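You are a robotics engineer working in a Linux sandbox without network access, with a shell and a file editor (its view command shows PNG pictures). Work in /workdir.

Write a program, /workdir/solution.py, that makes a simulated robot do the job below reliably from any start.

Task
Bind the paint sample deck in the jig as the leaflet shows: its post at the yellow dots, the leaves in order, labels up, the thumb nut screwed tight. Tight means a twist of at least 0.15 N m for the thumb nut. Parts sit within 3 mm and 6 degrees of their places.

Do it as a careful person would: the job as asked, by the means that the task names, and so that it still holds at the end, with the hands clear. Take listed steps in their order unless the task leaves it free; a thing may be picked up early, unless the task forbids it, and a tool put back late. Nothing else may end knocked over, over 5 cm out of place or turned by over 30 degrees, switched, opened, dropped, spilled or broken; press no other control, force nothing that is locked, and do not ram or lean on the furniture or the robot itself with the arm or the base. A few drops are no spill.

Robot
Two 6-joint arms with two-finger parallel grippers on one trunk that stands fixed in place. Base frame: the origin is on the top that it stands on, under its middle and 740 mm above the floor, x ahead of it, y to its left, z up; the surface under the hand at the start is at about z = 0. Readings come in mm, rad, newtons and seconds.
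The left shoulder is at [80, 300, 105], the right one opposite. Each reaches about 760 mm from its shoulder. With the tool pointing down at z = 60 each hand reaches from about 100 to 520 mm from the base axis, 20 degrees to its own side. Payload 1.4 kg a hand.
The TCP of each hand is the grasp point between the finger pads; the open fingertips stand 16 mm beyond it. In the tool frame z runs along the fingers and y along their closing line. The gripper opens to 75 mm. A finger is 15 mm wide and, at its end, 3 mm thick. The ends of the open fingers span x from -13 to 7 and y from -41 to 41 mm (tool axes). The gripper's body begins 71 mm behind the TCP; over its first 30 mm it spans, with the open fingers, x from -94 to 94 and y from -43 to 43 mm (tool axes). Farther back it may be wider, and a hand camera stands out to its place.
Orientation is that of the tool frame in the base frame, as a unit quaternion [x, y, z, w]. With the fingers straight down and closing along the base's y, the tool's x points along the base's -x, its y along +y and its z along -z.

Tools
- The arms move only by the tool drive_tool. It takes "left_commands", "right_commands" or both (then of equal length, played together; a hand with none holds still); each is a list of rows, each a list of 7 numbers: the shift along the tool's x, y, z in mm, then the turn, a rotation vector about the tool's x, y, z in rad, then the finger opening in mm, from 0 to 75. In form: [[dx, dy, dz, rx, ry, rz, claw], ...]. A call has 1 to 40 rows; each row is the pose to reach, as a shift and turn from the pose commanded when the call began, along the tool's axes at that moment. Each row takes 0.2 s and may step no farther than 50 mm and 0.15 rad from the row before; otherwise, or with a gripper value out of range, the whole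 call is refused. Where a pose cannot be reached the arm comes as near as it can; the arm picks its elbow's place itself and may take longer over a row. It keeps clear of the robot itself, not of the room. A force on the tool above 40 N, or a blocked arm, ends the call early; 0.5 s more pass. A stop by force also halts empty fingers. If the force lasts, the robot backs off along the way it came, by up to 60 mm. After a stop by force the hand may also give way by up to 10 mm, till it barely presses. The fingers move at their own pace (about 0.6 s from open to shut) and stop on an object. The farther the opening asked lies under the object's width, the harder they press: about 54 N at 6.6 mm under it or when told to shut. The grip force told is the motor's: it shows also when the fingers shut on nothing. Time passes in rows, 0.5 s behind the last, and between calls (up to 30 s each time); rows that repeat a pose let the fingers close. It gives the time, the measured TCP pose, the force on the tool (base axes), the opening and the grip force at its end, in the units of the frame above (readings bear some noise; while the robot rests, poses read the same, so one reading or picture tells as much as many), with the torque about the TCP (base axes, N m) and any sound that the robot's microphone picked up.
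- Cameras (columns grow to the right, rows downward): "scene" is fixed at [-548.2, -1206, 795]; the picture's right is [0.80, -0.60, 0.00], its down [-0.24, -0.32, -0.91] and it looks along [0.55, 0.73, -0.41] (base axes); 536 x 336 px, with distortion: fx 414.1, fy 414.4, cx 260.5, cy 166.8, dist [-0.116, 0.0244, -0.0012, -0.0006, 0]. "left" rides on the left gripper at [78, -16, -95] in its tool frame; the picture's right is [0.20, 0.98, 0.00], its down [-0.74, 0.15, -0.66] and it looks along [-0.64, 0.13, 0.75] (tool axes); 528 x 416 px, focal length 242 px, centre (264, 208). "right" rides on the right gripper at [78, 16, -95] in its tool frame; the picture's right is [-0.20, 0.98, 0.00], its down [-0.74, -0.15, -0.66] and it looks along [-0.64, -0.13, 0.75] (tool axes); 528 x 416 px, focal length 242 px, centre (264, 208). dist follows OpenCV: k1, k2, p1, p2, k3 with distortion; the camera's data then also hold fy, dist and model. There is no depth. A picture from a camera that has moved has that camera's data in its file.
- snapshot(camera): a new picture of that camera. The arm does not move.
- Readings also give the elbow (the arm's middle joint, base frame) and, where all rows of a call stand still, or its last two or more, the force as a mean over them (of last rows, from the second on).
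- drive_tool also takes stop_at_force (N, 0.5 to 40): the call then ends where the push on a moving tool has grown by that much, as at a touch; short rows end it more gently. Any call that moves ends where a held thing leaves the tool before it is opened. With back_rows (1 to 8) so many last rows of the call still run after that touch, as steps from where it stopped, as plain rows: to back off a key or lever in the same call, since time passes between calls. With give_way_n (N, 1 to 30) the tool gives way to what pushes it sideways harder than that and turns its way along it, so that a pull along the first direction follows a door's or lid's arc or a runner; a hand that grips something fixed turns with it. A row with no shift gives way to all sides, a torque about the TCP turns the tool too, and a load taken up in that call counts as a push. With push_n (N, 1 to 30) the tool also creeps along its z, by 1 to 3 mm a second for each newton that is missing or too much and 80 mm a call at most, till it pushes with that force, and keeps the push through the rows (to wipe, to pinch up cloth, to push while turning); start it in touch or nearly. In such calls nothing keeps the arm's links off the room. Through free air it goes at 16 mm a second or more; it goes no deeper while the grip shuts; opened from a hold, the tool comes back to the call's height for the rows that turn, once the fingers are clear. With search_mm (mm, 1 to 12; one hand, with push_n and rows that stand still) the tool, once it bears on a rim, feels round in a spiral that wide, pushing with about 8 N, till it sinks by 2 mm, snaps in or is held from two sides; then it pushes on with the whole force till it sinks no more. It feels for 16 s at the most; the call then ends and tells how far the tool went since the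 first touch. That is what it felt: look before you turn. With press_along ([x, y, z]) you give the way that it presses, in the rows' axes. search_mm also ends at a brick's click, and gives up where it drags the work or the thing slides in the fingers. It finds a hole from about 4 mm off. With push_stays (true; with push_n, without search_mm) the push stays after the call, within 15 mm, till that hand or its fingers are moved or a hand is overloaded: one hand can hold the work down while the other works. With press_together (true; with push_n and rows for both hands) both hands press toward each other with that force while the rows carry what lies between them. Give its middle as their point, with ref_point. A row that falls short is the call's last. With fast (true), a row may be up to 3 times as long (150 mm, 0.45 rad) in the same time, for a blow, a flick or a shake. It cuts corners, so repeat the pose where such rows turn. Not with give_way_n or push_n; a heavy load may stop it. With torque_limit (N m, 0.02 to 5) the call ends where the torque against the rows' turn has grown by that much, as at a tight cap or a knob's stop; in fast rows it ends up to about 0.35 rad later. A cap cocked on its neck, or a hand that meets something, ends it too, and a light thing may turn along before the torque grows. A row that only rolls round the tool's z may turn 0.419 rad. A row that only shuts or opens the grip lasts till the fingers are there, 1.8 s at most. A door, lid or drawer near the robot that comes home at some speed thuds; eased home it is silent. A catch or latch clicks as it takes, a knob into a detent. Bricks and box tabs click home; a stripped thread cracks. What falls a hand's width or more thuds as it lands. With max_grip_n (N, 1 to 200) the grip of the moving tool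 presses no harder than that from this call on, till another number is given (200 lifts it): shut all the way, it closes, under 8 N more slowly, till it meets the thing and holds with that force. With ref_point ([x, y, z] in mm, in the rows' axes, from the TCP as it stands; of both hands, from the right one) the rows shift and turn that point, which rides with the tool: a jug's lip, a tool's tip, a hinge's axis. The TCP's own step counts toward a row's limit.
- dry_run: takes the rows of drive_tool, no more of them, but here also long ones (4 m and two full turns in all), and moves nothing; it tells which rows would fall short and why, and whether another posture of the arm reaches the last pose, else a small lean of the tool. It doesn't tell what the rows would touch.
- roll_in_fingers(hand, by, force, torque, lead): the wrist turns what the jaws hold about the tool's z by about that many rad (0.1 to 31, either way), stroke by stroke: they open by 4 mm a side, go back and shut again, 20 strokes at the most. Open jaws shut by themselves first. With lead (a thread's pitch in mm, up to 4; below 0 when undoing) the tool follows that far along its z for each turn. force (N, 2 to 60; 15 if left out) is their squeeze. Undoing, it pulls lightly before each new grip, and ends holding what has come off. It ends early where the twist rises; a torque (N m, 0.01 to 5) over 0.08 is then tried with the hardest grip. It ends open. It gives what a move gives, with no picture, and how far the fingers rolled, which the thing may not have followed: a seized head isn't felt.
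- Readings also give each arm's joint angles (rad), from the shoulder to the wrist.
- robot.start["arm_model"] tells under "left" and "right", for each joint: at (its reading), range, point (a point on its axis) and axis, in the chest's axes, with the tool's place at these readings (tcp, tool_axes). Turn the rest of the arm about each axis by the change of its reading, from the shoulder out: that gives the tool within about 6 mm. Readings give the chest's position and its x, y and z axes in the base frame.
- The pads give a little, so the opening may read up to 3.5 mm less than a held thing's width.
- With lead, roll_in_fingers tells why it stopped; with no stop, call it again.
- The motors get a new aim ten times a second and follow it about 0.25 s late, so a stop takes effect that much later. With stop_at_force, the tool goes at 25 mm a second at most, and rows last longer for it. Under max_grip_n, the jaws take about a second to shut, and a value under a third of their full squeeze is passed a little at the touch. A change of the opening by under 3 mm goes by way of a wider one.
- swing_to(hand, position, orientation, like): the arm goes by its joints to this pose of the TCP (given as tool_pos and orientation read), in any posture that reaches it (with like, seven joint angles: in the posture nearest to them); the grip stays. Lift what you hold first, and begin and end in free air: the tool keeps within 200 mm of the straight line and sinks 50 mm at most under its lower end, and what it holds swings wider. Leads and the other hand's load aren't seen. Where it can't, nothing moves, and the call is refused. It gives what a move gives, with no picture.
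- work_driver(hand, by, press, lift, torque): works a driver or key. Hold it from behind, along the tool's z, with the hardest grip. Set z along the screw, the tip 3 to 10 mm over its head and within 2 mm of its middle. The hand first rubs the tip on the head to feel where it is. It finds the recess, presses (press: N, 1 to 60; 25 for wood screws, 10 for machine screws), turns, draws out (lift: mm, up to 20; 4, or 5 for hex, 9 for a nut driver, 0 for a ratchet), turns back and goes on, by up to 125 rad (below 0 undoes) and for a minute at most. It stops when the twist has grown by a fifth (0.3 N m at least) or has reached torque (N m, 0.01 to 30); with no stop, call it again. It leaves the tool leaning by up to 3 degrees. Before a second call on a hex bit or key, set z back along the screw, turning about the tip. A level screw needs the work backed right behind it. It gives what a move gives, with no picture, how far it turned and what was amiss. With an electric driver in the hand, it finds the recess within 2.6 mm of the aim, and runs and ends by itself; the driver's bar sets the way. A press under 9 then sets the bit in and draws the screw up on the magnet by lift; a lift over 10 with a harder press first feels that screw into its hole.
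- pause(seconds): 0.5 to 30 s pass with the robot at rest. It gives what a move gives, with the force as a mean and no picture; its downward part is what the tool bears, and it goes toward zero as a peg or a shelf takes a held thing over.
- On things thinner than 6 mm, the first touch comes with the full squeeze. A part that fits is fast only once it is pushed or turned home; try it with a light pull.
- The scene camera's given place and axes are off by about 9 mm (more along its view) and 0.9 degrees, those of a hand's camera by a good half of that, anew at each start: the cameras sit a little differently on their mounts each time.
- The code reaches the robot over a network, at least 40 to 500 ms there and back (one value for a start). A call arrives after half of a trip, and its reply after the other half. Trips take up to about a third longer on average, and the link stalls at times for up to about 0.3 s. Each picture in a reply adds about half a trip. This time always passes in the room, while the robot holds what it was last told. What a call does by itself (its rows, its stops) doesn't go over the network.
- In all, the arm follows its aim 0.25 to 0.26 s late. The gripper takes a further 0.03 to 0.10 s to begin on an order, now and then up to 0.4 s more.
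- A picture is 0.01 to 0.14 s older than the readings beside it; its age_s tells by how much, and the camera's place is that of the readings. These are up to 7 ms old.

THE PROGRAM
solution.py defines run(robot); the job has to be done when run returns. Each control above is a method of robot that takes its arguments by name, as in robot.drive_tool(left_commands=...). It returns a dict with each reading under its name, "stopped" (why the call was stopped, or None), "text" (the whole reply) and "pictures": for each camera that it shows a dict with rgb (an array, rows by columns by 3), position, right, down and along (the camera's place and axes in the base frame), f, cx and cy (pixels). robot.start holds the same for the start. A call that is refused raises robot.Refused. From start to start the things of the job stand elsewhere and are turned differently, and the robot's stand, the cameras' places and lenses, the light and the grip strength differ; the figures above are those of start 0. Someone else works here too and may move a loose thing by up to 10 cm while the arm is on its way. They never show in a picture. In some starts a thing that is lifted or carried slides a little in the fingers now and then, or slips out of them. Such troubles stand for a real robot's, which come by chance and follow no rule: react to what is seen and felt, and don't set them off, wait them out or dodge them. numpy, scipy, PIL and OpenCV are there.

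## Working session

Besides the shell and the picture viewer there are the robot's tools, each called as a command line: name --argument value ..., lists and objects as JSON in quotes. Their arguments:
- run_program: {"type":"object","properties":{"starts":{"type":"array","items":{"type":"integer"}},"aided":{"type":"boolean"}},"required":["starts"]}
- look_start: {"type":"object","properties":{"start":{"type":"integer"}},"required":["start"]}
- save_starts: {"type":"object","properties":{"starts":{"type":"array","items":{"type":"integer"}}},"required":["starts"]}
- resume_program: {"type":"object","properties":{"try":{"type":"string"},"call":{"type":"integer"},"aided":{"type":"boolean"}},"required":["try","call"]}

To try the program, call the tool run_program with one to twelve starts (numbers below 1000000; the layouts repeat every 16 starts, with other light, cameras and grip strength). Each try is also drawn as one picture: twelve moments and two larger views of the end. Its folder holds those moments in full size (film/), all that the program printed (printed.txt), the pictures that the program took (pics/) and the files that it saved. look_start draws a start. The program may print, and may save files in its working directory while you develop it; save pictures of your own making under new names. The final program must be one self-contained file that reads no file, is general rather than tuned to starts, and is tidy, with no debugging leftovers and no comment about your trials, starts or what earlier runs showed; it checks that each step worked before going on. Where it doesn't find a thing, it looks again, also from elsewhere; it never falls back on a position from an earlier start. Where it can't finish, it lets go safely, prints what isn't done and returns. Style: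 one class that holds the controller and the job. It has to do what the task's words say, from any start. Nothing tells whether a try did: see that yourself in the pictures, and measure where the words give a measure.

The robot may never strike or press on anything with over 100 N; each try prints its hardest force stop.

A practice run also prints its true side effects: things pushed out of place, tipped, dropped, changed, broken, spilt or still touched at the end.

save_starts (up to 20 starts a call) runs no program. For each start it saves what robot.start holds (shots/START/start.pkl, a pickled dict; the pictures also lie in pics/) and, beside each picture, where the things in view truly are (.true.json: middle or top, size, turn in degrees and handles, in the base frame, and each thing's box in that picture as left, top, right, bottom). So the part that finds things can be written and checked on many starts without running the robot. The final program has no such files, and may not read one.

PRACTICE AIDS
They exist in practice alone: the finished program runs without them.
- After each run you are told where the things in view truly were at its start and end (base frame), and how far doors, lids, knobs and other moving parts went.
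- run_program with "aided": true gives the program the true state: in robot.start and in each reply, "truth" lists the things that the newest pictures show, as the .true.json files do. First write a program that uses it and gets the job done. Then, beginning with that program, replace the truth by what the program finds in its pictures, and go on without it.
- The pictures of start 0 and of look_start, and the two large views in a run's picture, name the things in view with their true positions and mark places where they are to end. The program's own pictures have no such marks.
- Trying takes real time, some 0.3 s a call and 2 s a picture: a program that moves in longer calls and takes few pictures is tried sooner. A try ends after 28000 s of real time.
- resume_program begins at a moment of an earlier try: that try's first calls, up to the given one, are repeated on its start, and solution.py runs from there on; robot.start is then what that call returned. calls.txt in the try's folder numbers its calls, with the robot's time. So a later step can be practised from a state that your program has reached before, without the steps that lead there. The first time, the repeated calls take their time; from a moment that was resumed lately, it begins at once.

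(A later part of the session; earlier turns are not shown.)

```bash
cd /workdir && cat src/40_things.py src/50_arm.py src/60_see.py
```

```text
# ---------------------------------------------------------------- colours

# Ranges of hue (degrees), saturation and brightness (1 is that of the picture's lighter parts).
COLOURS = {
    "purple": ((255, 295), (0.25, 2), (0.15, 9)), "blue": ((220, 240), (0.3, 2), (0.15, 9)),
    "teal": ((160, 192), (0.35, 2), (0.15, 9)), "green": ((98, 142), (0.28, 2), (0.15, 9)),
    "yellow": ((42, 64), (0.4, 2), (0.5, 9)), "orange": ((14, 31), (0.58, 2), (0.3, 9)),
    "red": ((-12, 12), (0.42, 2), (0.2, 9)), "jig blue": ((204, 221), (0.16, 0.66), (0.1, 9)),
    "brass": ((41, 66), (0.3, 2), (0.12, 9)),
    "dark": (None, (-1, 0.22), (-1, 0.62)), "white": (None, (-1, 0.24), (0.85, 9)), "any": (None, (-1, 2), (-1, 99))}
LEAF_ORDER = ("purple", "blue", "teal", "green", "yellow", "orange", "red")


def likeness(view, colour):
    """For each pixel, 1 where it has the colour, -1 where not and 0 where the hand is in the way."""
    if not view.colours:
        hue, saturation, brightness = cv2.split(cv2.cvtColor(cv2.GaussianBlur(view.rgb, (0, 0), 0.7), cv2.COLOR_RGB2HSV))
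        view.colours["all"] = hue, saturation, brightness / np.percentile(brightness[view.blocked == 0], 75)
    if colour not in view.colours:
        hue, saturation, brightness = view.colours["all"]
        hues, saturations, brightnesses = COLOURS[colour]
        inside = np.minimum(np.minimum(saturation - saturations[0], saturations[1] - saturation) / 0.06,
                            np.minimum(brightness - brightnesses[0], brightnesses[1] - brightness) / 0.08)
        if hues:
            off = np.abs((hue - np.mean(hues) + 180) % 360 - 180)
            inside = np.minimum(inside, (np.ptp(hues) / 2 - off) / 2.5)
        view.colours[colour] = (inside.clip(-1, 1) * (view.blocked == 0)).astype(np.float32)
    return view.colours[colour]


def colour_score(view, probes, poses):
    """For each pose, how well the picture has the probes' colours (up to 1), and how much of them it shows."""
    score = shown = 0.0
    for colour, weight, points in probes:
        pixels = project(view, points @ poses[:, :3, :3].transpose(0, 2, 1) + poses[:, None, :3, 3])
        score = score + weight * sample(likeness(view, colour), pixels).mean(1)
        shown = shown + abs(weight) * sample((view.blocked == 0).astype(np.float32), pixels).mean(1)
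    return score, shown


def scatter(T, spread, n, random):
    """Random poses round a pose."""
    steps = random.multivariate_normal(np.zeros(6), spread, n, method="cholesky")
    poses = np.tile(np.eye(4), (n, 1, 1))
    poses[:, :3, :3], poses[:, :3, 3] = Rotation.from_rotvec(steps[:, 3:]).as_matrix(), steps[:, :3]
    return T @ poses, steps


def colour_fit(view, probes, start, spread, random):
    """The pose near a start at which the colours fit best, by ever narrower random tries."""
    T, prior = start, np.linalg.inv(spread)
    for scale in (1.3, 0.8, 0.5, 0.3, 0.2, 0.1):
        poses, steps = scatter(T, spread * scale ** 2, 250, random)
        off = steps + step_of(inverse(start) @ T)
        score = colour_score(view, probes, poses)[0] - 0.004 * ((off @ prior) * off).sum(1)
        T = T @ nudge(steps[np.argsort(-score)[:8]].mean(0))
    return T


def grid(x, y, z=0.0):
    return box(np.linspace(*x), y, (z,))


def border(x, y, z=0.0):
    return np.r_[grid((-x + 6, x - 6, 10), (-y, y), z), box((-x, x), np.linspace(-y + 6, y - 6, 5), (z,))]


# Probes: a colour, the weight for (or against) it, and the points at which it should show. The main colour is first.
def leaf_probes(colour):
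    return [(colour, 0.45, np.r_[grid((-39, 72, 8), (-20.5, 0, 20.5)), box((-72,), (-18, 0, 18), (0,))]),
            (colour, -0.35, border(78, 26, -1.5)), (colour, -0.1, grid((-64, -46, 2), (-16, -6, 6, 16))),
            ("white", 0.1, grid((-64, -46, 2), (-16, -6, 6, 16)))]


FRONT_PROBES = [*[(colour, 0.08, box((10 * i - 30,), (-14, -5, 5, 14), (0,))) for i, colour in enumerate(LEAF_ORDER)],
                ("white", 0.3, np.r_[grid((39, 72, 4), (-20, -9, 9, 20)), grid((-38, 30, 5), (-20, 20))]),
                ("white", -0.14, grid((-64, -46, 2), (-16, 0, 16)))]
BACK_PROBES = [("dark", 0.45, grid((-72, 72, 9), (-20.5, -8, 8, 20.5))), ("dark", -0.4, border(78, 26.5, -1.5)),
               ("brass", 0.15, box((POST_X,), (0,), (8, 14, 20, 26, 31)))]
WASHER_PROBES = [("dark", 0.55, np.r_[ring(0, 0, 0, 6, 8), ring(0, 0, 0, 9.5, 12)]), ("dark", -0.45, ring(0, 0, -1.5, 14.5, 16))]
NUT_PROBES = [("brass", 0.55, np.r_[ring(0, 0, 0, 6.5, 8), ring(0, 0, 0, 11, 12), ring(0, 0, -9, 11, 12)]),
              ("brass", -0.45, ring(0, 0, -5, 20, 16))]
POST_PROBES = [("any", 1.0, box((0,), (0,), (0, -3, -6, -9)))]
JIG_PROBES = [("jig blue", 0.45, np.r_[grid((-91, 68, 9), (-41, -30, 30, 41), JIG_BASE), box((-91, 91), (-15, 0, 15), (JIG_BASE,))]),
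              ("jig blue", -0.35, border(100, 50, 4)), ("yellow", 0.2, box((80, 86), (-33, -28, 28, 33), (JIG_BASE,)))]

# The jig, the post as it stands in the jig, then the parts in the order in which the leaflet stacks them.
THINGS = [("jig", jig_shape(), JIG_PROBES), ("post", POST, POST_PROBES), ("back cover", BACK_COVER, BACK_PROBES),
          *[(colour + " leaf", LEAF, leaf_probes(colour)) for colour in LEAF_ORDER],
          ("front cover", FRONT_COVER, FRONT_PROBES), ("washer", WASHER, WASHER_PROBES), ("thumb nut", NUT, NUT_PROBES)]


# ---------------------------------------------------------------- the controller and the job

OPEN, GAP, SQUEEZE = 75.0, 19.0, 25.0
TIP = np.array([1.6, 0.0, 16.0])
MARGIN = 2 * DEG
FRICTION = np.array([0.21, 0.68, 0.54, 0.35, 0.39, 0.32]) * DEG
SCATTER = np.array([0.08, 0.15, 0.15, 0.15, 0.1, 0.1]) * DEG
PLAY_WIDTH = 0.15 * DEG
SHIFTED = np.array([2.0, 2.0, 2.0, DEG, DEG, 1.5 * DEG])
LYING = np.array([5.0, 5.0, 8.0, 7 * DEG, 7 * DEG, 8 * DEG])
LEVEL = np.array([1.0, 1.0, 0.05, 0.01, 0.01, 1.0])
FLOOR = np.array([0.15, 0.15, 0.25, 0.15 * DEG, 0.15 * DEG, 0.08 * DEG])

# What the filter holds of each arm, with its first guess and uncertainty: joint offsets, sag, gear play,
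# an error that changes from place to place, the arm's place on the trunk and the camera's on its mount.
LOCAL = np.array([0.06, 0.09, 0.09, 0.12, 0.12, 0.12]) * DEG
ARM_GUESS = np.r_[np.zeros(6), np.array([0, -0.3, -0.1, -0.2, -0.7, 0, -0.12, -0.02, -0.02, -0.02, -0.02, 0]) * DEG, np.zeros(18)]
ARM_SPREAD = np.r_[np.array([0.7, 0.7, 0.7, 3, 3, 3]) * DEG, np.full(6, 0.5 * DEG), np.full(6, 0.07 * DEG), LOCAL,
                   4.0, 4.0, 4.0, np.full(3, 0.3 * DEG), 4.0, 4.0, 7.0, np.full(3, 0.45 * DEG)]


# Places from which to look over the table: the arm, the tool's x, y, z and its heading in degrees.
LOOKOUTS = [(0, 270, 250, 165, -15), (1, 330, -190, 170, 10), (1, 190, -220, 150, 10), (1, 460, -200, 150, 10),
            (1, 230, -290, 150, -85), (1, 180, -190, 150, 100), (1, 250, -60, 160, 30), (0, 260, 90, 160, -20),
            (0, 250, 400, 160, 20), (0, 170, 150, 150, -80), (0, 200, 300, 150, 85)]


def require(condition, trouble):
    if not condition:
        raise RuntimeError(trouble)


class DeckBinder:
    def __init__(self, robot):
        self.robot = robot
        self.state, self.spread = np.zeros(0), np.zeros((0, 0))
        self.arms = [self.make_arm(name) for name in ("left", "right")]
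        self.things = [self.make_thing(*entry) for entry in THINGS]
        self.jig, self.post, *self.parts = self.things
        self.back, self.washer, self.nut = self.parts[0], self.parts[-2], self.parts[-1]
        self.stack = []
        self.random = np.random.default_rng(0)
        self.take_readings(robot.start)
        for arm in self.arms:
            arm.lever = forward(arm, arm.rest)[1][:3]

    def make_slots(self, guess, sigma):
        first = len(self.state)
        self.state = np.r_[self.state, guess]
        self.spread = np.diag(np.r_[np.diag(self.spread), np.square(sigma)])
        return np.arange(first, len(self.state))

    def make_arm(self, name):
        start = self.robot.start
        model, picture = start["arm_model"][name], start["pictures"][name]
        chest = pose(start["chest position"], np.transpose(start["chest axes"]))
        real = length(np.array(model["axis"])) > 0.5
        low, high = np.array(model["range"])[real].T

        def frame(place, axes):
            return pose(place, Rotation.from_matrix(np.transpose(axes)).as_matrix())

        camera = frame(picture["position"], [picture[axis] for axis in ("right", "down", "along")])
        rest = np.array(model["at"])[real]
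        return SimpleNamespace(
            name=name, rest=rest, low=low, high=high, point=carry(chest, np.array(model["point"])[real]),
            axis=unit(np.array(model["axis"])[real]) @ chest[:3, :3].T, home=chest @ frame(model["tcp"], model["tool_axes"]),
            mount=inverse(self.read_pose(start, name)) @ camera, slots=self.make_slots(ARM_GUESS, ARM_SPREAD),
            q=rest, lag=np.zeros(6), side=np.zeros(6), band=np.array([-FRICTION, FRICTION]), aim=OPEN, width=OPEN, held=None)

    def make_thing(self, name, shape, probes):
        return SimpleNamespace(name=name, shape=shape, probes=probes, round=shape is WASHER or shape is NUT,
                               width={"back cover": 6.0, "washer": 22.0, "thumb nut": 26.0}.get(name, 46.0), height=13.0 if shape is NUT else THICK,
                               base=None, parent=None, last=None, sought=set(), slots=self.make_slots(np.zeros(6), np.zeros(6)))

    # ------------------------------------------------------------ readings and motion

    @staticmethod
    def read_pose(reply, name):
        return pose(reply[name + "_tool_pos"], Rotation.from_quat(reply[name + "_orientation"]).as_matrix())

    @staticmethod
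    def fell_short(reply):
        return bool(reply["stopped"]) or "out of reach" in reply["text"]

    def take_readings(self, reply):
        for arm in self.arms:
            q = solve(arm, self.read_pose(reply, arm.name), arm.q, -5 * DEG)
            moved = q - arm.q
            arm.q, arm.lag, arm.width = q, arm.lag - moved, reply[arm.name + "_width"]
            if np.abs(moved).max() > 0.04 * DEG:
                arm.side = np.clip(arm.side + moved / PLAY_WIDTH, -1, 1)
                keep, local = np.exp(-length(moved) / (25 * DEG)), arm.slots[18:24]
                self.state[local] *= keep
                self.spread[local] *= keep
                self.spread[:, local] *= keep
                self.spread[local, local] += (1 - keep ** 2) * LOCAL ** 2
        return reply

    def tool(self, arm, state=None, q=None):
        """Where the tool truly is at these joint readings. The joints' offsets cost little in place at the rest pose."""
        q = arm.q if q is None else q
        offset, sag, play, local, stand = (self.state if state is None else state)[arm.slots[:30]].reshape(5, 6)
        error = offset + sag * forward(arm, q)[1][2] / 300 + play * arm.side + local
        axes = turn(stand[3:])
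        shift = stand[:3] - arm.lever @ offset + arm.home[:3, 3] - axes @ arm.home[:3, 3]
        return pose(shift, axes) @ forward(arm, q + error)[0]

    def posture(self, arm, goal, seed=None, margin=MARGIN):
        """The joint readings that truly put the tool at a pose. Both they and the true angles keep within the limits."""
        q = solve(arm, goal, seed, margin)
        goal = forward(arm, q)[0]
        for _ in range(2):
            q = solve(arm, goal @ inverse(self.tool(arm, q=q)) @ forward(arm, q)[0], q, margin)
        return q

    def reaches(self, arm, *goals, margin=MARGIN):
        misses = (step_of(inverse(goal) @ self.tool(arm, q=self.posture(arm, goal, margin=margin))) for goal in goals)
        return all(length(miss[:3]) < 1.5 and length(miss[3:]) < 0.3 * DEG for miss in misses)

    def follow(self, arm, postures, width=None, touching=False, **options):
        """Moves through the postures, each joint's command leading by what its friction takes."""
        arm.aim = arm.aim if width is None else width
        start, q, lag, commands = arm.q, arm.q, arm.lag, []
        for goal in postures:
            moving = np.abs(goal - q) > 0.03 * DEG
            lag = np.where(moving, np.where(goal > q, arm.band[1], arm.band[0]), (lag + arm.band.mean(0)) / 2)
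            q = np.where(moving, goal, q)
            commands.append(np.clip(q + lag, arm.low + 1e-3, arm.high - 1e-3))
        reply = self.send(arm, commands, **options)
        if not touching and len(postures) <= 3 and not self.fell_short(reply):
            for row, asked in enumerate((q < start, q > start)):
                arm.band[row] += 0.3 * asked * np.clip(arm.lag - arm.band[row], -FRICTION, FRICTION)
        return reply

    def send(self, arm, commands, **options):
        """Sends commanded postures as rows, in as few calls as the limits on rows allow."""
        while True:
            back, rows, last = inverse(forward(arm, arm.q + arm.lag)[0]), [], np.zeros(6)
            for command in commands[:40]:
                step = step_of(back @ forward(arm, command)[0])
                if length(step[3:]) > 2.4:
                    break
                n = int(max(length(step[:3] - last[:3]) / 48, length(step[3:] - last[3:]) / 0.146)) + 1
                if len(rows) + n > 40:
                    break
                rows += [[*map(float, last + (step - last) * (i + 1) / n), float(arm.aim)] for i in range(n)]
                last, reached, commands = step, command, commands[1:]
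            arm.lag = reached - arm.q
            reply = self.take_readings(self.robot.drive_tool(**{arm.name + "_commands": rows}, **options))
            if self.fell_short(reply):
                self.resume(arm, reply)
            if arm.held and arm.width < arm.held.width - 5:
                self.lose(arm.held, "slipped out of the fingers")
            if self.fell_short(reply) or not commands:
                return reply

    def resume(self, arm, reply):
        """Commands the pose at which the arm stands, so that the command is known again."""
        arm.lag = np.zeros(6)
        with contextlib.suppress(self.robot.Refused):
            self.take_readings(self.robot.swing_to(hand=arm.name, position=reply[arm.name + "_tool_pos"], orientation=reply[
                arm.name + "_orientation"], like=reply[arm.name + "_joint angles"]))

    def line(self, arm, start, goal, q, stride=25.0):
        """Postures along a straight line of the tool."""
        step = step_of(inverse(start) @ goal)
        n = int(max(length(step[:3]) / stride, length(step[3:]) / (0.004 * stride))) + 1
        postures = []
        for i in range(1, n + 1):
            q = self.posture(arm, start @ nudge(step * i / n), q, MARGIN / 3)
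            postures.append(q)
        return postures

    def slide(self, arm, goal, stride=25.0, **options):
        return self.follow(arm, self.line(arm, self.tool(arm), goal, arm.q, stride), **options)

    def arc(self, arm, first, last):
        """Postures from one to another by the joints, without a dip between them."""
        J = forward(arm, (first + last) / 2)[1]
        n = int(max(length(J[:3] @ (last - first)) / 38, length(J[3:] @ (last - first)) / 0.125, np.abs(last - first).max() / 0.14)) + 1
        z_first, z_last = (forward(arm, q)[0][2, 3] for q in (first, last))
        postures = []
        for share in np.r_[np.arange(1, n) / n, 1 - 0.3 / n, 1.0]:
            q = first + share * (last - first)
            T = forward(arm, q)[0]
            postures.append(solve(arm, raised(T, z_first + share * (z_last - z_first) - T[2, 3]), q, MARGIN / 2))
        return postures

    def travel(self, arm, goal, height=100.0, **options):
        """Goes up to a height, over to the goal and down to it. A way that swings out to the leaflet is drawn in."""
        height += 25 * (arm.held is self.back)
        start = self.tool(arm)
        above_start, above_goal = (raised(T, max(0.0, height - T[2, 3])) for T in (start, goal))
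        postures = [arm.q] + (self.line(arm, start, above_start, arm.q) if start[2, 3] < height - 3 else [])
        first, last = postures[-1], self.posture(arm, above_goal)
        way = self.arc(arm, first, last)
        farthest = max([350] + [T[0, 3] for T in (start, goal) if T[1, 3] > -60]) + 12
        if (start[1, 3] + 60) * (goal[1, 3] + 60) < 0 and any(
                x > farthest and y > -130 for x, y in (forward(arm, q)[0][:2, 3] for q in way)):
            halfway = forward(arm, way[len(way) // 2])[0]
            halfway[:2, 3] = 300, -150
            halfway = solve(arm, halfway, (first + last) / 2, MARGIN)
            way = self.arc(arm, first, halfway) + self.arc(arm, halfway, last)
        if goal[2, 3] < height - 0.1:
            way += self.line(arm, above_goal, goal, last, 15.0)
        return self.follow(arm, postures[1:] + way, **options)

    def point_rates(self, arm, point):
        """How each joint moves a point of the tool and turns the tool."""
        T, J = forward(arm, arm.q)
        return np.vstack([J[:3] + np.cross(J[3:].T, T[:3, :3] @ point).T, J[3:]])

    def sink_way(self, arm, point):
        """How the shoulder moves a point of the tool for each millimetre that it lifts it."""
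        rate = self.point_rates(arm, point)[:3, 1]
        return rate / rate[2]

    def sink(self, arm, point, depth):
        """Lowers a point of the tool by the shoulder alone, while their friction holds the other joints still."""
        step = -depth / self.point_rates(arm, point)[2, 1] * np.eye(6)[1]
        self.follow(arm, [arm.q + share * step for share in np.linspace(0, 1, int(abs(depth) / 2) + 3)[1:]], touching=True)

    def settle(self, arm, goal, point, across, down, angle, tries):
        """Brings a point of the tool onto its goal in small steps, moving only the joints that are worth it.

        Its miss across is taken along the way that it would sink.
        """
        scale = np.diag(1 / np.array([across, across, down, angle, angle, angle]))
        scale[:2, 2] = -self.sink_way(arm, point)[:2] / across
        for _ in range(tries):
            T, J = self.tool(arm), scale @ self.point_rates(arm, point)
            miss = scale @ np.r_[carry(goal, point) - carry(T, point), turn_of(goal[:3, :3] @ T[:3, :3].T)]
            if max(length(miss[:2]), abs(miss[2]), length(miss[3:])) < 1:
                return
            plans = []
            for used in itertools.product((0, 1), repeat=6):
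                step = np.linalg.solve((J * used).T @ (J * used) + np.eye(6) / (3 * DEG) ** 2, (J * used).T @ miss)
                step = np.clip(arm.q + step, arm.low + MARGIN / 3, arm.high - MARGIN / 3) - arm.q
                doubt = SCATTER * used * np.where(step * arm.side < 0, 1.5, 1.0)
                plans.append((((J @ step - miss) ** 2).sum() + 0.25 * ((J * doubt) ** 2).sum(), step))
            step = min(plans, key=lambda plan: plan[0])[1]
            if np.abs(step).max() < 0.03 * DEG:
                return
            play = self.state[arm.slots[12:18]] * (np.sign(step) - arm.side) * (step != 0)
            self.follow(arm, [arm.q + step - play] * 2)
    # ------------------------------------------------------------ what is known of things

    def placed(self, thing, state=None):
        """A thing's pose in the base frame; it rides with its parent, a hand or the jig."""
        state = self.state if state is None else state
        return self.frame_of(thing.parent, state) @ thing.base @ nudge(state[thing.slots])

    def frame_of(self, parent, state=None):
        if parent is None:
            return np.eye(4)
        return self.placed(parent, state) if parent is self.jig else self.tool(parent, state)

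    def camera(self, arm, state=None):
        state = self.state if state is None else state
        return self.tool(arm, state) @ arm.mount @ nudge(state[arm.slots[30:]])

    def assume(self, thing, T, sigma, parent=None):
        """Forgets what was known of a thing and takes it to be at a pose, give or take sigma."""
        thing.base, thing.parent = inverse(self.frame_of(parent)) @ T, parent
        self.state[thing.slots] = self.spread[thing.slots] = self.spread[:, thing.slots] = 0
        self.loosen(thing, sigma)

    def loosen(self, thing, sigma):
        self.spread[thing.slots, thing.slots] += np.square(sigma)

    def linearise(self, predict, slots, state):
        T = predict(state)
        rates, back = np.zeros((6, len(state))), inverse(T)
        for i in slots:
            rates[:, i] = step_of(back @ predict(state + 1e-5 * (np.arange(len(state)) == i))) / 1e-5
        return T, rates

    def learn(self, predict, slots, fit, floor, limit=np.inf):
        """Kalman update with a fitted pose, unless its surprise exceeds the limit. Tells whether it was made."""
        soften = np.linalg.inv(np.eye(6) + fit.curvature * np.square(floor))
        curvature, slope = soften @ fit.curvature, soften @ fit.slope
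        state = self.state
        for _ in range(3):
            T, rates = self.linearise(predict, slots, state)
            miss = step_of(inverse(T) @ fit.pose) + rates @ (state - self.state)
            relief = np.linalg.inv(np.eye(6) + curvature @ rates @ self.spread @ rates.T)
            pull = relief @ (curvature @ miss - slope)
            state = self.state + self.spread @ rates.T @ pull
        if pull @ (miss - np.linalg.solve(curvature + 1e-3 * np.eye(6), slope)) > limit:
            return False
        link = self.spread @ rates.T
        self.state, self.spread = state, self.spread - link @ relief @ curvature @ link.T
        self.spread = (self.spread + self.spread.T) / 2
        return True

    # ------------------------------------------------------------ looking

    def picture(self, arm, reply=None):
        reply = reply or self.robot.snapshot(camera=arm.name)
        view = make_view(reply["pictures"][arm.name])
        view.arm, arm.view = arm, view
        to_camera = inverse(self.camera(arm))
        view.blocked, view.past_load = silhouette(view, hand_shape(arm.width), to_camera @ self.tool(arm), 3), view
        if arm.held:
            view.past_load = masked(view, view.blocked | silhouette(view, arm.held.shape, to_camera @ self.placed(arm.held), 2))
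        return view

    def calibrate_mount(self, arm, view):
        """Learns how the camera sits on the gripper from the outline of the open fingers."""
        def predict(state):
            return inverse(self.camera(arm, state)) @ self.tool(arm, state)

        view, shape = masked(view, 0 * view.blocked), hand_shape(arm.width)
        T, rates = self.linearise(predict, arm.slots[30:], self.state)
        spread, best = rates @ self.spread @ rates.T, None
        for attempt in range(40):
            start = T @ nudge(self.random.multivariate_normal(np.zeros(6), spread) * min(attempt, 1.3))
            fit = fit_edges(view, shape, start, spread, 20, lambda T: finger_edges(view, shape, T))
            if fit and (best is None or fit.quality > best.quality):
                best = fit
            if best and best.quality > 0.8:
                break
        return bool(best) and best.quality > 0.6 and self.learn(predict, arm.slots[30:], best, FLOOR)
```

```bash
cd /workdir && cat src/62_track.py src/70_find.py src/72_plan.py src/74_hand.py; cat build.py tails/j2.py mkresume.py ed.py
```

```text
    def fit_thing(self, view, thing, start, spread, coarse, reach=5):
        """Fits a thing's edges near a pose, if wanted its colours first. Gives the fit only where both agree."""
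        to_camera = inverse(self.camera(view.arm))
        others = [(other.shape, to_camera @ self.placed(other)) for other in (self.jig, self.parts[len(self.stack)])
                  if other is not thing and other.base is not None and (other is self.jig or other.parent)]

        def select(T):
            return visible_edges(view, thing.shape, T, others)

        plain, probes = view if thing is view.arm.held else view.past_load, thing.probes
        if thing is self.jig:
            probes = [(colour, weight, points[~hidden_by(thing.shape, points, inverse(start)[:3, 3])]) for colour, weight, points in probes]
            probes = [probe for probe in probes if len(probe[2]) > 2]
        if coarse:
            start = colour_fit(plain, probes, start, spread, self.random)
        fit = fit_edges(view, thing.shape, start, spread, reach, select)
        if fit is None:
            return None
        (score,), (shown,) = colour_score(plain, probes, fit.pose[None])
        fit.colour, fit.shown = score / max(shown, 0.05), shown
        fit.merit = (fit.quality - 0.3) * fit.colour * np.sqrt(shown)
        return fit if fit.quality > 0.5 and shown > 0.1 and (fit.colour > 0.2 or (thing.round and fit.quality > 0.75)) else None

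    def relative(self, view, thing):
        """A thing's pose before the camera as a function of the filter's state, and the slots that this depends on."""
        slots = np.unique(np.r_[view.arm.slots, thing.slots, thing.parent.slots if thing.parent else []]).astype(int)
        return (lambda state: inverse(self.camera(view.arm, state)) @ self.placed(thing, state)), slots

    def track(self, view, thing):
        """Finds a thing in the picture near where it is expected, and learns from that."""
        predict, slots = self.relative(view, thing)
        if colour_score(view, thing.probes, predict(self.state)[None])[1][0] < 0.2:
            return None
        T, rates = self.linearise(predict, slots, self.state)
        spread, best = rates @ self.spread @ rates.T, None
        tries = (0.3, False, 5), (1.0, True, 5), (1.0, False, 10), (1.0, True, 5), (2.0, False, 16), (2.0, True, 5)
        for slack, coarse, reach in tries[:1 if thing is self.post else None]:
            fit = self.fit_thing(view, thing, T, spread + np.diag(np.square(slack * SHIFTED)), coarse, reach)
            if fit and (best is None or fit.quality > best.quality + 0.03):
                best = fit
            if best and best.quality > 0.75:
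                break
        if thing is self.post:
            return best if best and best.quality > 0.7 and self.learn(predict, slots, best, FLOOR, 16) else None
        if best and not self.learn(predict, slots, best, FLOOR, 25):
            self.loosen(thing, 3 * (SHIFTED * LEVEL if thing is self.jig else SHIFTED))
            self.learn(predict, slots, best, FLOOR)
        return best

    def spot(self, view, thing):
        """Seeks a thing anywhere on the table in this picture."""
        colour, _, points = thing.probes[0]
        v, u = np.nonzero(cv2.blur(likeness(view.past_load, colour), (3, 3)) > 0.5)
        camera, height = self.camera(view.arm), 0.0 if thing is self.jig else 16.0
        rays = np.c_[(np.c_[u, v] - view.centre) / view.f, np.ones(len(u))] @ camera[:3, :3].T
        depth = (height + points[0, 2] - camera[2, 3]) / np.minimum(rays[:, 2], -1e-3)
        near = depth * length(rays) < (350 if thing.round else 480)
        if near.sum() < 25:
            return False
        pick = self.random.choice(np.flatnonzero(near), 1500 if thing.round else 5000)
        poses = np.tile(np.eye(4), (len(pick), 1, 1))
        poses[:, :3, :3] = Rotation.from_rotvec(np.outer(self.random.uniform(-np.pi, np.pi, len(pick)), UP)).as_matrix()
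        poses[:, :3, 3] = camera[:3, 3] + rays[pick] * depth[pick, None] - np.einsum(
            "nij,nj->ni", poses[:, :3, :3], points[self.random.integers(len(points), size=len(pick))])
        score = colour_score(view.past_load, thing.probes, inverse(camera) @ poses)[0]
        sigma = LYING * LEVEL if thing is self.jig else LYING * (1, 1, 1, 2, 2, 1) if thing is self.nut else LYING
        spread, best = np.diag(np.square(sigma + SHIFTED * 2)), None
        for _ in range(3):
            i = score.argmax()
            if score[i] < 0.2:
                break
            for guess in (poses[i], poses[i] @ flat(0, 0, 0, np.pi))[:1 if thing.round else 2]:
                fit = self.fit_thing(view, thing, inverse(camera) @ guess, spread, True)
                if fit and fit.shown > (0.7 if thing.round else 0.55) and fit.colour > 0.62 and fit.quality > 0.55 and (
                        best is None or fit.merit > best.merit):
                    best = fit
            score[length(poses[:, :3, 3] - poses[i, :3, 3]) < (15 if thing.round else 30)] = -1
        if best is None:
            return False
        T = camera @ best.pose
        self.assume(thing, flat(*T[:2, 3], height, heading_of(T)), sigma * (3, 3, 1, 1, 1, 1))
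        if not self.learn(*self.relative(view, thing), best, FLOOR, 25):
            thing.base = None
        return thing.base is not None

    def lose(self, thing, trouble):
        """Gives up what was believed of a thing's place, and the step in hand with it."""
        thing.last, thing.sought = self.placed(thing)[:3, 3], set()
        for part in self.parts:
            if part is thing or (part.parent is thing and part not in self.stack):
                part.base = part.parent = None
        for arm in self.arms:
            arm.held = None if arm.held is thing else arm.held
        thing.base = None
        raise RuntimeError(f"the {thing.name} {trouble}")

    def look(self, arm, *things):
        """Learns from one picture; tells whether it showed the first of the things."""
        view = self.picture(arm)
        return [self.track(view, thing) for thing in things if thing.base is not None][0]

    def lookout(self, arm, x, y, z, heading):
        """The most upright tool pose that the arm reaches at this place, if any."""
        poses = (pointing_down(x, y, z, heading, pitch * DEG) for pitch in range(0, 61, 5))
        return next((T for T in poses if self.reaches(arm, T, margin=4 * DEG)), None)

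    def make_room(self, arm):
        """Sends the other arm back to its own side."""
        other = self.arms[arm is self.arms[0]]
        x, y = self.tool(other)[:2, 3]
        if y / other.point[0, 1] < 0.8 or x > 330:
            self.travel(other, pointing_down(250, other.point[0, 1], 130), 110)

    def survey(self, place):
        """Looks from one place for all that isn't yet in the jig."""
        arm = self.arms[place[0]]
        goal = self.lookout(arm, *place[1:4], place[4] * DEG)
        if goal is None:
            return
        if goal[1, 3] / arm.point[0, 1] < 0.6:
            self.make_room(arm)
        self.travel(arm, goal, 120, width=None if arm.held else OPEN)
        view = self.picture(arm)
        for thing in (self.jig, *self.parts):
            thing.sought.add(place)
            if thing.parent is None:
                (self.spot if thing.base is None else self.track)(view, thing)

    def find(self, thing):
        """Looks round the table until the thing's place is known, first near where it was last."""
        places = LOOKOUTS if thing.last is None else sorted(LOOKOUTS, key=lambda place: length(
            thing.last[:2] - carry(flat(*place[1:4], place[4] * DEG), (30, 0, 0))[:2]))
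        for place in places:
            if thing.base is None and place not in thing.sought:
                self.survey(place)
        thing.sought = set()
        require(thing.base is not None, f"the {thing.name} isn't to be seen")

    # ------------------------------------------------------------ planning

    def seat(self, thing):
        """The pose at which a part belongs."""
        jig, height = self.placed(self.jig), JIG_BED + THICK * len(self.stack) + thing.height
        if thing is self.back:
            return jig @ flat(0, 0, height)
        x, y, _ = (inverse(jig) @ self.placed(self.post))[:3, 3]
        return jig @ flat(x, y, height) if thing.round else jig @ flat(x, y, height, y / 115) @ flat(-POST_X, 0, 0)

    def facing(self, arm, thing, T, grip, lead=0.0):
        """The tool's pose that holds a part at a pose; round parts are turned as suits the arm."""
        if not thing.round:
            return T @ grip
        dx, dy = T[:2, 3] - arm.point[0, :2]
        return T @ flat(0, 0, 0, np.arctan2(dy, dx) + lead + np.pi - heading_of(T @ grip)) @ grip

    def grips(self, thing, T):
        """The arms and the tool poses (in its frame) with which to hold a part that lies at a pose, best first."""
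        spot = (POST_X, 0, 20) if thing is self.back else (0, 0, -11) if thing is self.nut else (0, 0, -4.5) if thing.round else (18, 0, -5)
        if thing.parent is self.jig and thing is not self.back:
            spot = (*spot[:2], -2)
        inward, options = unit((self.placed(self.jig)[:3, 3] - carry(T, spot))[:2]), []
        for arm, heading, pitch in itertools.product(self.arms, range(0, 360, 20 if thing.width < 46 else 180), range(0, 36, 5)):
            grip = pointing_down(*spot, heading * DEG, pitch * DEG) @ pose(-TIP)
            tool = T @ grip
            stretch = length(tool[:2, 3] - arm.point[0, :2])
            cost = stretch / 100 + abs(pitch - 9) / 10 + 8 * abs(tool[2, 1]) + tool[:2, 0] @ inward
            if stretch < 620:
                options.append((cost + (thing is self.back) * np.cos(heading * DEG) ** 2, arm, grip))
        return [option[1:] for option in sorted(options, key=lambda option: option[0])]

    def obstacles(self, thing):
        return [other for other in (self.jig, *self.parts[len(self.stack):]) if other.base is not None and other is not thing]

    def gap(self, points, thing):
        """How near points come to any thing but this one."""
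        return min(distance_to(other.shape, carry(inverse(self.placed(other)), points)).min() for other in self.obstacles(thing))

    def can_take(self, arm, thing, tool, margin):
        """Whether the arm reaches a tool pose, the open hand keeping off the table, other things and the robot itself."""
        points = carry(tool, hand_points(thing.width + GAP))
        if points[:, 2].min() < -6 or not self.reaches(arm, tool, raised(tool, 10), margin=margin) or self.gap(points, thing) < 1:
            return False
        back = inverse(forward(arm, arm.q + arm.lag)[0])
        steps = (step_of(back @ forward(arm, self.posture(arm, raised(tool, height)))[0]) for height in (60, -5))
        reply = self.robot.dry_run(**{arm.name + "_commands": [[*map(float, step), OPEN] for step in steps]})
        if "every row" not in reply["text"]: print("  dry", reply["text"][:300])  # DEV
        return "row 2: the arm would meet the robot" not in reply["text"]

    def can_seat(self, arm, thing, grip, margin):
        tool = self.facing(arm, thing, self.seat(thing), grip)
        return (thing is not self.nut or tool[2, 2] < -np.cos(4 * DEG)) and self.reaches(arm, tool, raised(tool, 42 - THICK * len(self.stack)), margin=margin)

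    def direct_grip(self, thing, T, margin):
        """An arm and a grip that bring a part from a pose straight into the jig, if there are any."""
        return next(((arm, grip) for arm, grip in self.grips(thing, T)
                     if self.can_seat(arm, thing, grip, margin) and self.can_take(arm, thing, T @ grip, margin)), None)

    def plan(self, thing):
        """An arm and a grip with which to take a part: for the way into the jig, or else to lay it down nearer."""
        T = self.placed(thing)
        choice = self.direct_grip(thing, T, 5 * DEG) or self.direct_grip(thing, T, 3 * DEG)
        for margin in (5 * DEG, 2 * DEG, DEG):
            choice = choice or next(((arm, grip) for arm, grip in self.grips(thing, T) if self.can_take(arm, thing, T @ grip, margin)), None)
        require(choice, f"the {thing.name} is out of reach")
        return choice

    def stage(self, arm, thing):
        """A free place on the table between the boards, from which the held part can go into the jig."""
        grip, ahead = self.in_hand(arm), heading_of(self.placed(self.jig))
        outline = ring(0, 0, 0, 30) if thing.round else np.r_[border(80, 30), grid((-10, 45, 4), (-45, 45))]
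        places = [flat(x, y, thing.height, ahead + heading * DEG) for x in range(170, 351, 30) for y in range(-80, 81, 20)
                  for heading in ((0,) if thing.round else range(-90, 91, 30))]
        for T in sorted(places, key=lambda T: length(T[:2, 3] - (250, -30)) + 40 * abs(heading_of(T) - ahead)):
            points, tool = carry(T, outline), self.facing(arm, thing, T, grip)
            if (np.abs(points[:, :2] - (265, -10)) < (140, 112)).all() and self.gap(points + 3 * UP, thing) > 8 and self.reaches(
                    arm, tool, raised(tool, 20), margin=3 * DEG) and self.direct_grip(thing, T, 5 * DEG):
                return tool
        raise RuntimeError(f"there is no place to lay down the {thing.name}")

    # ------------------------------------------------------------ handling

    def fingers(self, arm, width, force=SQUEEZE):
        arm.aim = width
        self.take_readings(self.robot.drive_tool(**{arm.name + "_commands": [[0.0] * 6 + [float(width)]] * 3}, max_grip_n=force))

    def in_hand(self, arm):
        """The tool's pose in the frame of the part that it holds."""
        return inverse(self.placed(arm.held)) @ self.tool(arm)

    def pick(self, thing):
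        arm, grip = self.plan(thing)
        print("  plan", arm.name, round(heading_of(self.placed(thing) @ grip) / DEG % 360 - 180), round(180 - tilt_of(grip) / DEG), self.placed(thing)[:3, 3], round(tilt_of(self.placed(thing)) / DEG))  # DEV

        def goal(height=0.0):
            return raised(self.placed(thing) @ grip, height)

        if goal()[1, 3] / arm.point[0, 1] < 0.6:
            self.make_room(arm)
        rise = 24.0 if thing is self.back else 14.0
        self.travel(arm, goal(rise + 35), width=thing.width + GAP)
        self.loosen(thing, SHIFTED)
        if not self.look(arm, thing):
            self.lose(thing, "isn't where it was")
        self.slide(arm, goal(rise), 8)
        if not self.look(arm, thing):
            self.lose(thing, "isn't where it was")
        self.settle(arm, goal(rise), TIP, 1.5, 3, 2 * DEG, 3)
        self.slide(arm, goal(), 4, touching=True)
        if carry(goal(), TIP)[2] > 2:
            self.settle(arm, goal(), TIP, 2.0, 1.2, 3 * DEG, 2)
        e = step_of(inverse(goal()) @ self.tool(arm)) / (1, 1, 1, DEG, DEG, DEG)  # DEV
        self.fingers(arm, 0)
        if abs(arm.width - thing.width + 1.5) > 3.5:
            print("  width", arm.width, e)  # DEV
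            self.fingers(arm, thing.width + GAP)
            self.lose(thing, "didn't come between the fingers")
        arm.held = thing
        self.assume(thing, self.placed(thing), SHIFTED * (1, 1, 1, 3, 3, 2), arm)
        self.slide(arm, raised(self.tool(arm), 30), 8)
        fit = self.look(arm, thing)
        print("  grip", e.round(1), arm.width, "in hand", (step_of(inverse(grip) @ self.in_hand(arm)) / (1, 1, 1, DEG, DEG, DEG)).round(1), fit and round(fit.quality, 2))  # DEV

    def let_go(self, arm, parent=None):
        thing, arm.held = arm.held, None
        self.fingers(arm, thing.width + GAP - 4)
        self.assume(thing, self.placed(thing), SHIFTED * (1, 1, 1.5, 2, 2, 1), parent)
        self.slide(arm, raised(self.tool(arm), 45), 8)

    def lay_down(self, arm):
        tool = self.stage(arm, arm.held)
        print("  stage", tool[:3, 3], heading_of(tool) / DEG)  # DEV
        self.make_room(arm)
        self.travel(arm, raised(tool, 20))
        self.slide(arm, tool, 4, touching=True)
        self.let_go(arm)

    def prospect(self, arm, tool):
        """How much of the jig and the post the camera would see past the held part, from this pose of the tool."""
        to_camera = inverse(self.camera(arm))
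        held = [(arm.held.shape, to_camera @ self.placed(arm.held))]
        to_camera = to_camera @ self.tool(arm) @ inverse(tool)
        return sum(weight * len(visible_edges(arm.view, thing.shape, to_camera @ self.placed(thing), held))
                   for thing, weight in ((self.jig, 1), (self.post, 10)) if thing.base is not None)

    def expect_post(self, tip):
        """Takes the post's tip to be near a place, within the play that the jig leaves to the back cover."""
        x, y, _ = np.clip(carry(inverse(self.placed(self.jig)), tip) - (POST_X, 0, 0), -1, 1)
        self.assume(self.post, self.placed(self.jig) @ flat(POST_X + x, y, JIG_BED + THICK + POST_HEIGHT), (0.6, 0.6, 0.2, 0, 0, 0), self.jig)

    def put_in(self, arm):
        """Lowers the held part into the jig."""
        thing = arm.held
        bottom = np.array([0 if thing.round else POST_X, 0, -thing.height])
        entry = JIG_STOP - JIG_BED if thing is self.back else POST_HEIGHT - THICK * (len(self.stack) - 1)
        top = JIG_TOP - JIG_BED if thing is self.back else entry

        bias = np.zeros(3)

        def goal(height, aside=0.0):
            return self.facing(arm, thing, self.seat(thing) @ pose((0, aside, height) - bias), self.in_hand(arm), 90 * DEG * (thing is self.nut))

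        def watch(tag=""):
            self.loosen(thing, 0.1 * SHIFTED)
            view = self.picture(arm)
            fits = [self.track(view, other) if other.base is not None else None for other in (thing, self.jig, self.post)]
            off = carry(inverse(self.seat(thing)) @ self.placed(thing), bottom) - bottom + bias
            e = step_of(inverse(self.seat(thing)) @ self.placed(thing))  # DEV
            print("   ", self.robot.n, tag, " ".join("%d/%d/%d" % (len(f.index), f.quality * 100, f.colour * 100) if f else "-" for f in fits), (off - (0, 0, entry)).round(1), (e[3:] / DEG).round(1))  # DEV
            return fits, off

        self.make_room(arm)
        self.travel(arm, max((goal(top + 22, y) for y in (0, -35, 35, -60, 60)), key=lambda tool: self.prospect(arm, tool)))
        self.loosen(self.jig, SHIFTED * LEVEL)
        fit = watch("aside")[0][1]
        if not fit or fit.colour < 0.45:
            self.lose(self.jig, "isn't where it was")
        self.slide(arm, goal(top + 10), 10)
        watch("over")
        if thing is self.back:
            self.settle(arm, goal(top + 6), carry(inverse(self.in_hand(arm)), (-58, 0, 0)), 1.5, 3, 1.5 * DEG, 4)
            self.slide(arm, goal(entry + 9), 4)
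            watch("low")
        for attempt in range(3):
            for _ in range(3):
                point = carry(inverse(self.in_hand(arm)), bottom)
                way = self.sink_way(arm, point)
                self.settle(arm, pose(5 * way) @ goal(entry - 0.5), point, 0.55, 2.0, 1.5 * DEG, 8)
                off = watch("aim")[1]
                print("        miss", (off[:2] - way[:2] * (off[2] - entry + 0.5)).round(1))  # DEV
                if length(off[:2] - way[:2] * (off[2] - entry + 0.5)) < 0.75:
                    break
            depth = min(entry, 8.0)
            self.sink(arm, point, off[2] - entry + depth + 3)
            self.loosen(thing, 0.5 * SHIFTED)
            self.loosen(self.jig, 0.2 * SHIFTED * LEVEL)
            off = watch("sunk")[1]
            if off[2] < entry - depth / 2 + 0.7 * (thing is self.back) or thing is self.nut:
                break
            sight = carry(inverse(self.seat(thing)), self.camera(arm)[:3, 3]) - bottom - off
            bias += sight / sight[2] * np.clip(entry - 0.4 - off[2], -2.5, 2.5) * (thing is not self.back)
            print("  MISS", bias)  # DEV
            self.sink(arm, point, -depth - 6)
            watch("up")
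        else:
            raise RuntimeError(f"the {thing.name} won't go in")
        if thing is self.nut:
            raise SystemExit
        if thing is not self.back:
            self.slide(arm, goal(1), 3, touching=True)
            print("    low", (carry(inverse(self.seat(thing)) @ self.placed(thing), bottom) - bottom).round(1), self.robot.last[arm.name + "_wrist_force"])  # DEV
        self.let_go(arm, self.jig)
        bias[:] = 0
        self.loosen(self.jig, 0.5 * SHIFTED * LEVEL)
        if thing is not self.back:
            self.expect_post(self.placed(self.post)[:3, 3])
        fits, off = watch("done")
        print("    jig", self.placed(self.jig)[:3, 3].round(1), round(heading_of(self.placed(self.jig)) / DEG, 1), self.post.base is not None and (inverse(self.placed(self.jig)) @ self.placed(self.post))[:3, 3])  # DEV
        require(fits[0] and length(off / (2.5, 2.5, 4.5)) < 1, f"the {thing.name} doesn't sit right")
        if thing is self.back:
            self.expect_post(carry(self.placed(thing), (POST_X, 0, POST_HEIGHT)))
        self.stack.append(thing)
        if not thing.round:
            self.jig.shape = jig_shape(len(self.stack))
            self.jig.probes = [(colour, 0.7 * weight, points) for colour, weight, points in JIG_PROBES] + [
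                (colour, 0.3 * weight, points + (JIG_BED + THICK * len(self.stack)) * UP) for colour, weight, points in thing.probes]

    # ------------------------------------------------------------ the job

    def add(self, thing):
        """Brings a part into the jig, whatever has to be found, picked up or handed over for that."""
        troubles = 0
        while thing not in self.stack:
            try:
                self.find(self.jig)
                arm = next((arm for arm in self.arms if arm.held), None)
                if arm is None:
                    self.find(thing)
                    self.pick(thing)
                elif self.can_seat(arm, thing, self.in_hand(arm), 2 * DEG):
                    self.put_in(arm)
                else:
                    self.lay_down(arm)
            except RuntimeError as trouble:
                print(f"Trying again: {trouble}.", self.robot.n)  # DEV
                troubles += 1
                require(troubles < 3, trouble)
import sys,glob
"""build.py [tail files]: concatenates src/*.py (and dev tails) to solution.py"""
s=''.join(open(f).read() for f in sorted(glob.glob('/workdir/src/*.py')))
for f in sys.argv[1:]: s+='\n'+open(f).read()
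open('/workdir/solution.py','w').write(s); compile(s,'s','exec'); print(len(s.splitlines()),'lines')
def run(robot):
    R=Logger(robot); b=DeckBinder(R)
    try:
        for arm in b.arms: print('mount',b.calibrate_mount(arm,b.picture(arm,R.start)))
        for thing in b.parts[:LAST]:
            print(thing.name,'call',R.n,'t',round(R.t),'cpu',round(_time.process_time()))
            b.add(thing)
    except Exception: _tb.print_exc(file=__import__('sys').stdout)
LAST=10
from lab import *
import base64
b,L=replay(sys.argv[1],int(sys.argv[2]))
d=dict(b.__dict__); d.pop('robot')
for a in b.arms: a.view=None
for t in b.things[1:]: t.shape=t.probes=None
print([t.name for t in b.stack],[a.held and a.held.name for a in b.arms])
open('tails/blob.py','w').write('BLOB=%r\n'%base64.b64encode(pickle.dumps(d)))
def sub(f,a,b,n=1):
    f='/workdir/src/'+f; s=open(f).read(); assert s.count(a)>=1,(f,a); open(f,'w').write(s.replace(a,b) if n==0 else s.replace(a,b,n))
def between(f,a,b,new):
    f='/workdir/src/'+f; s=open(f).read(); i=s.index(a); j=s.index(b,i) if b else len(s); open(f,'w').write(s[:i]+new+s[j:])
```

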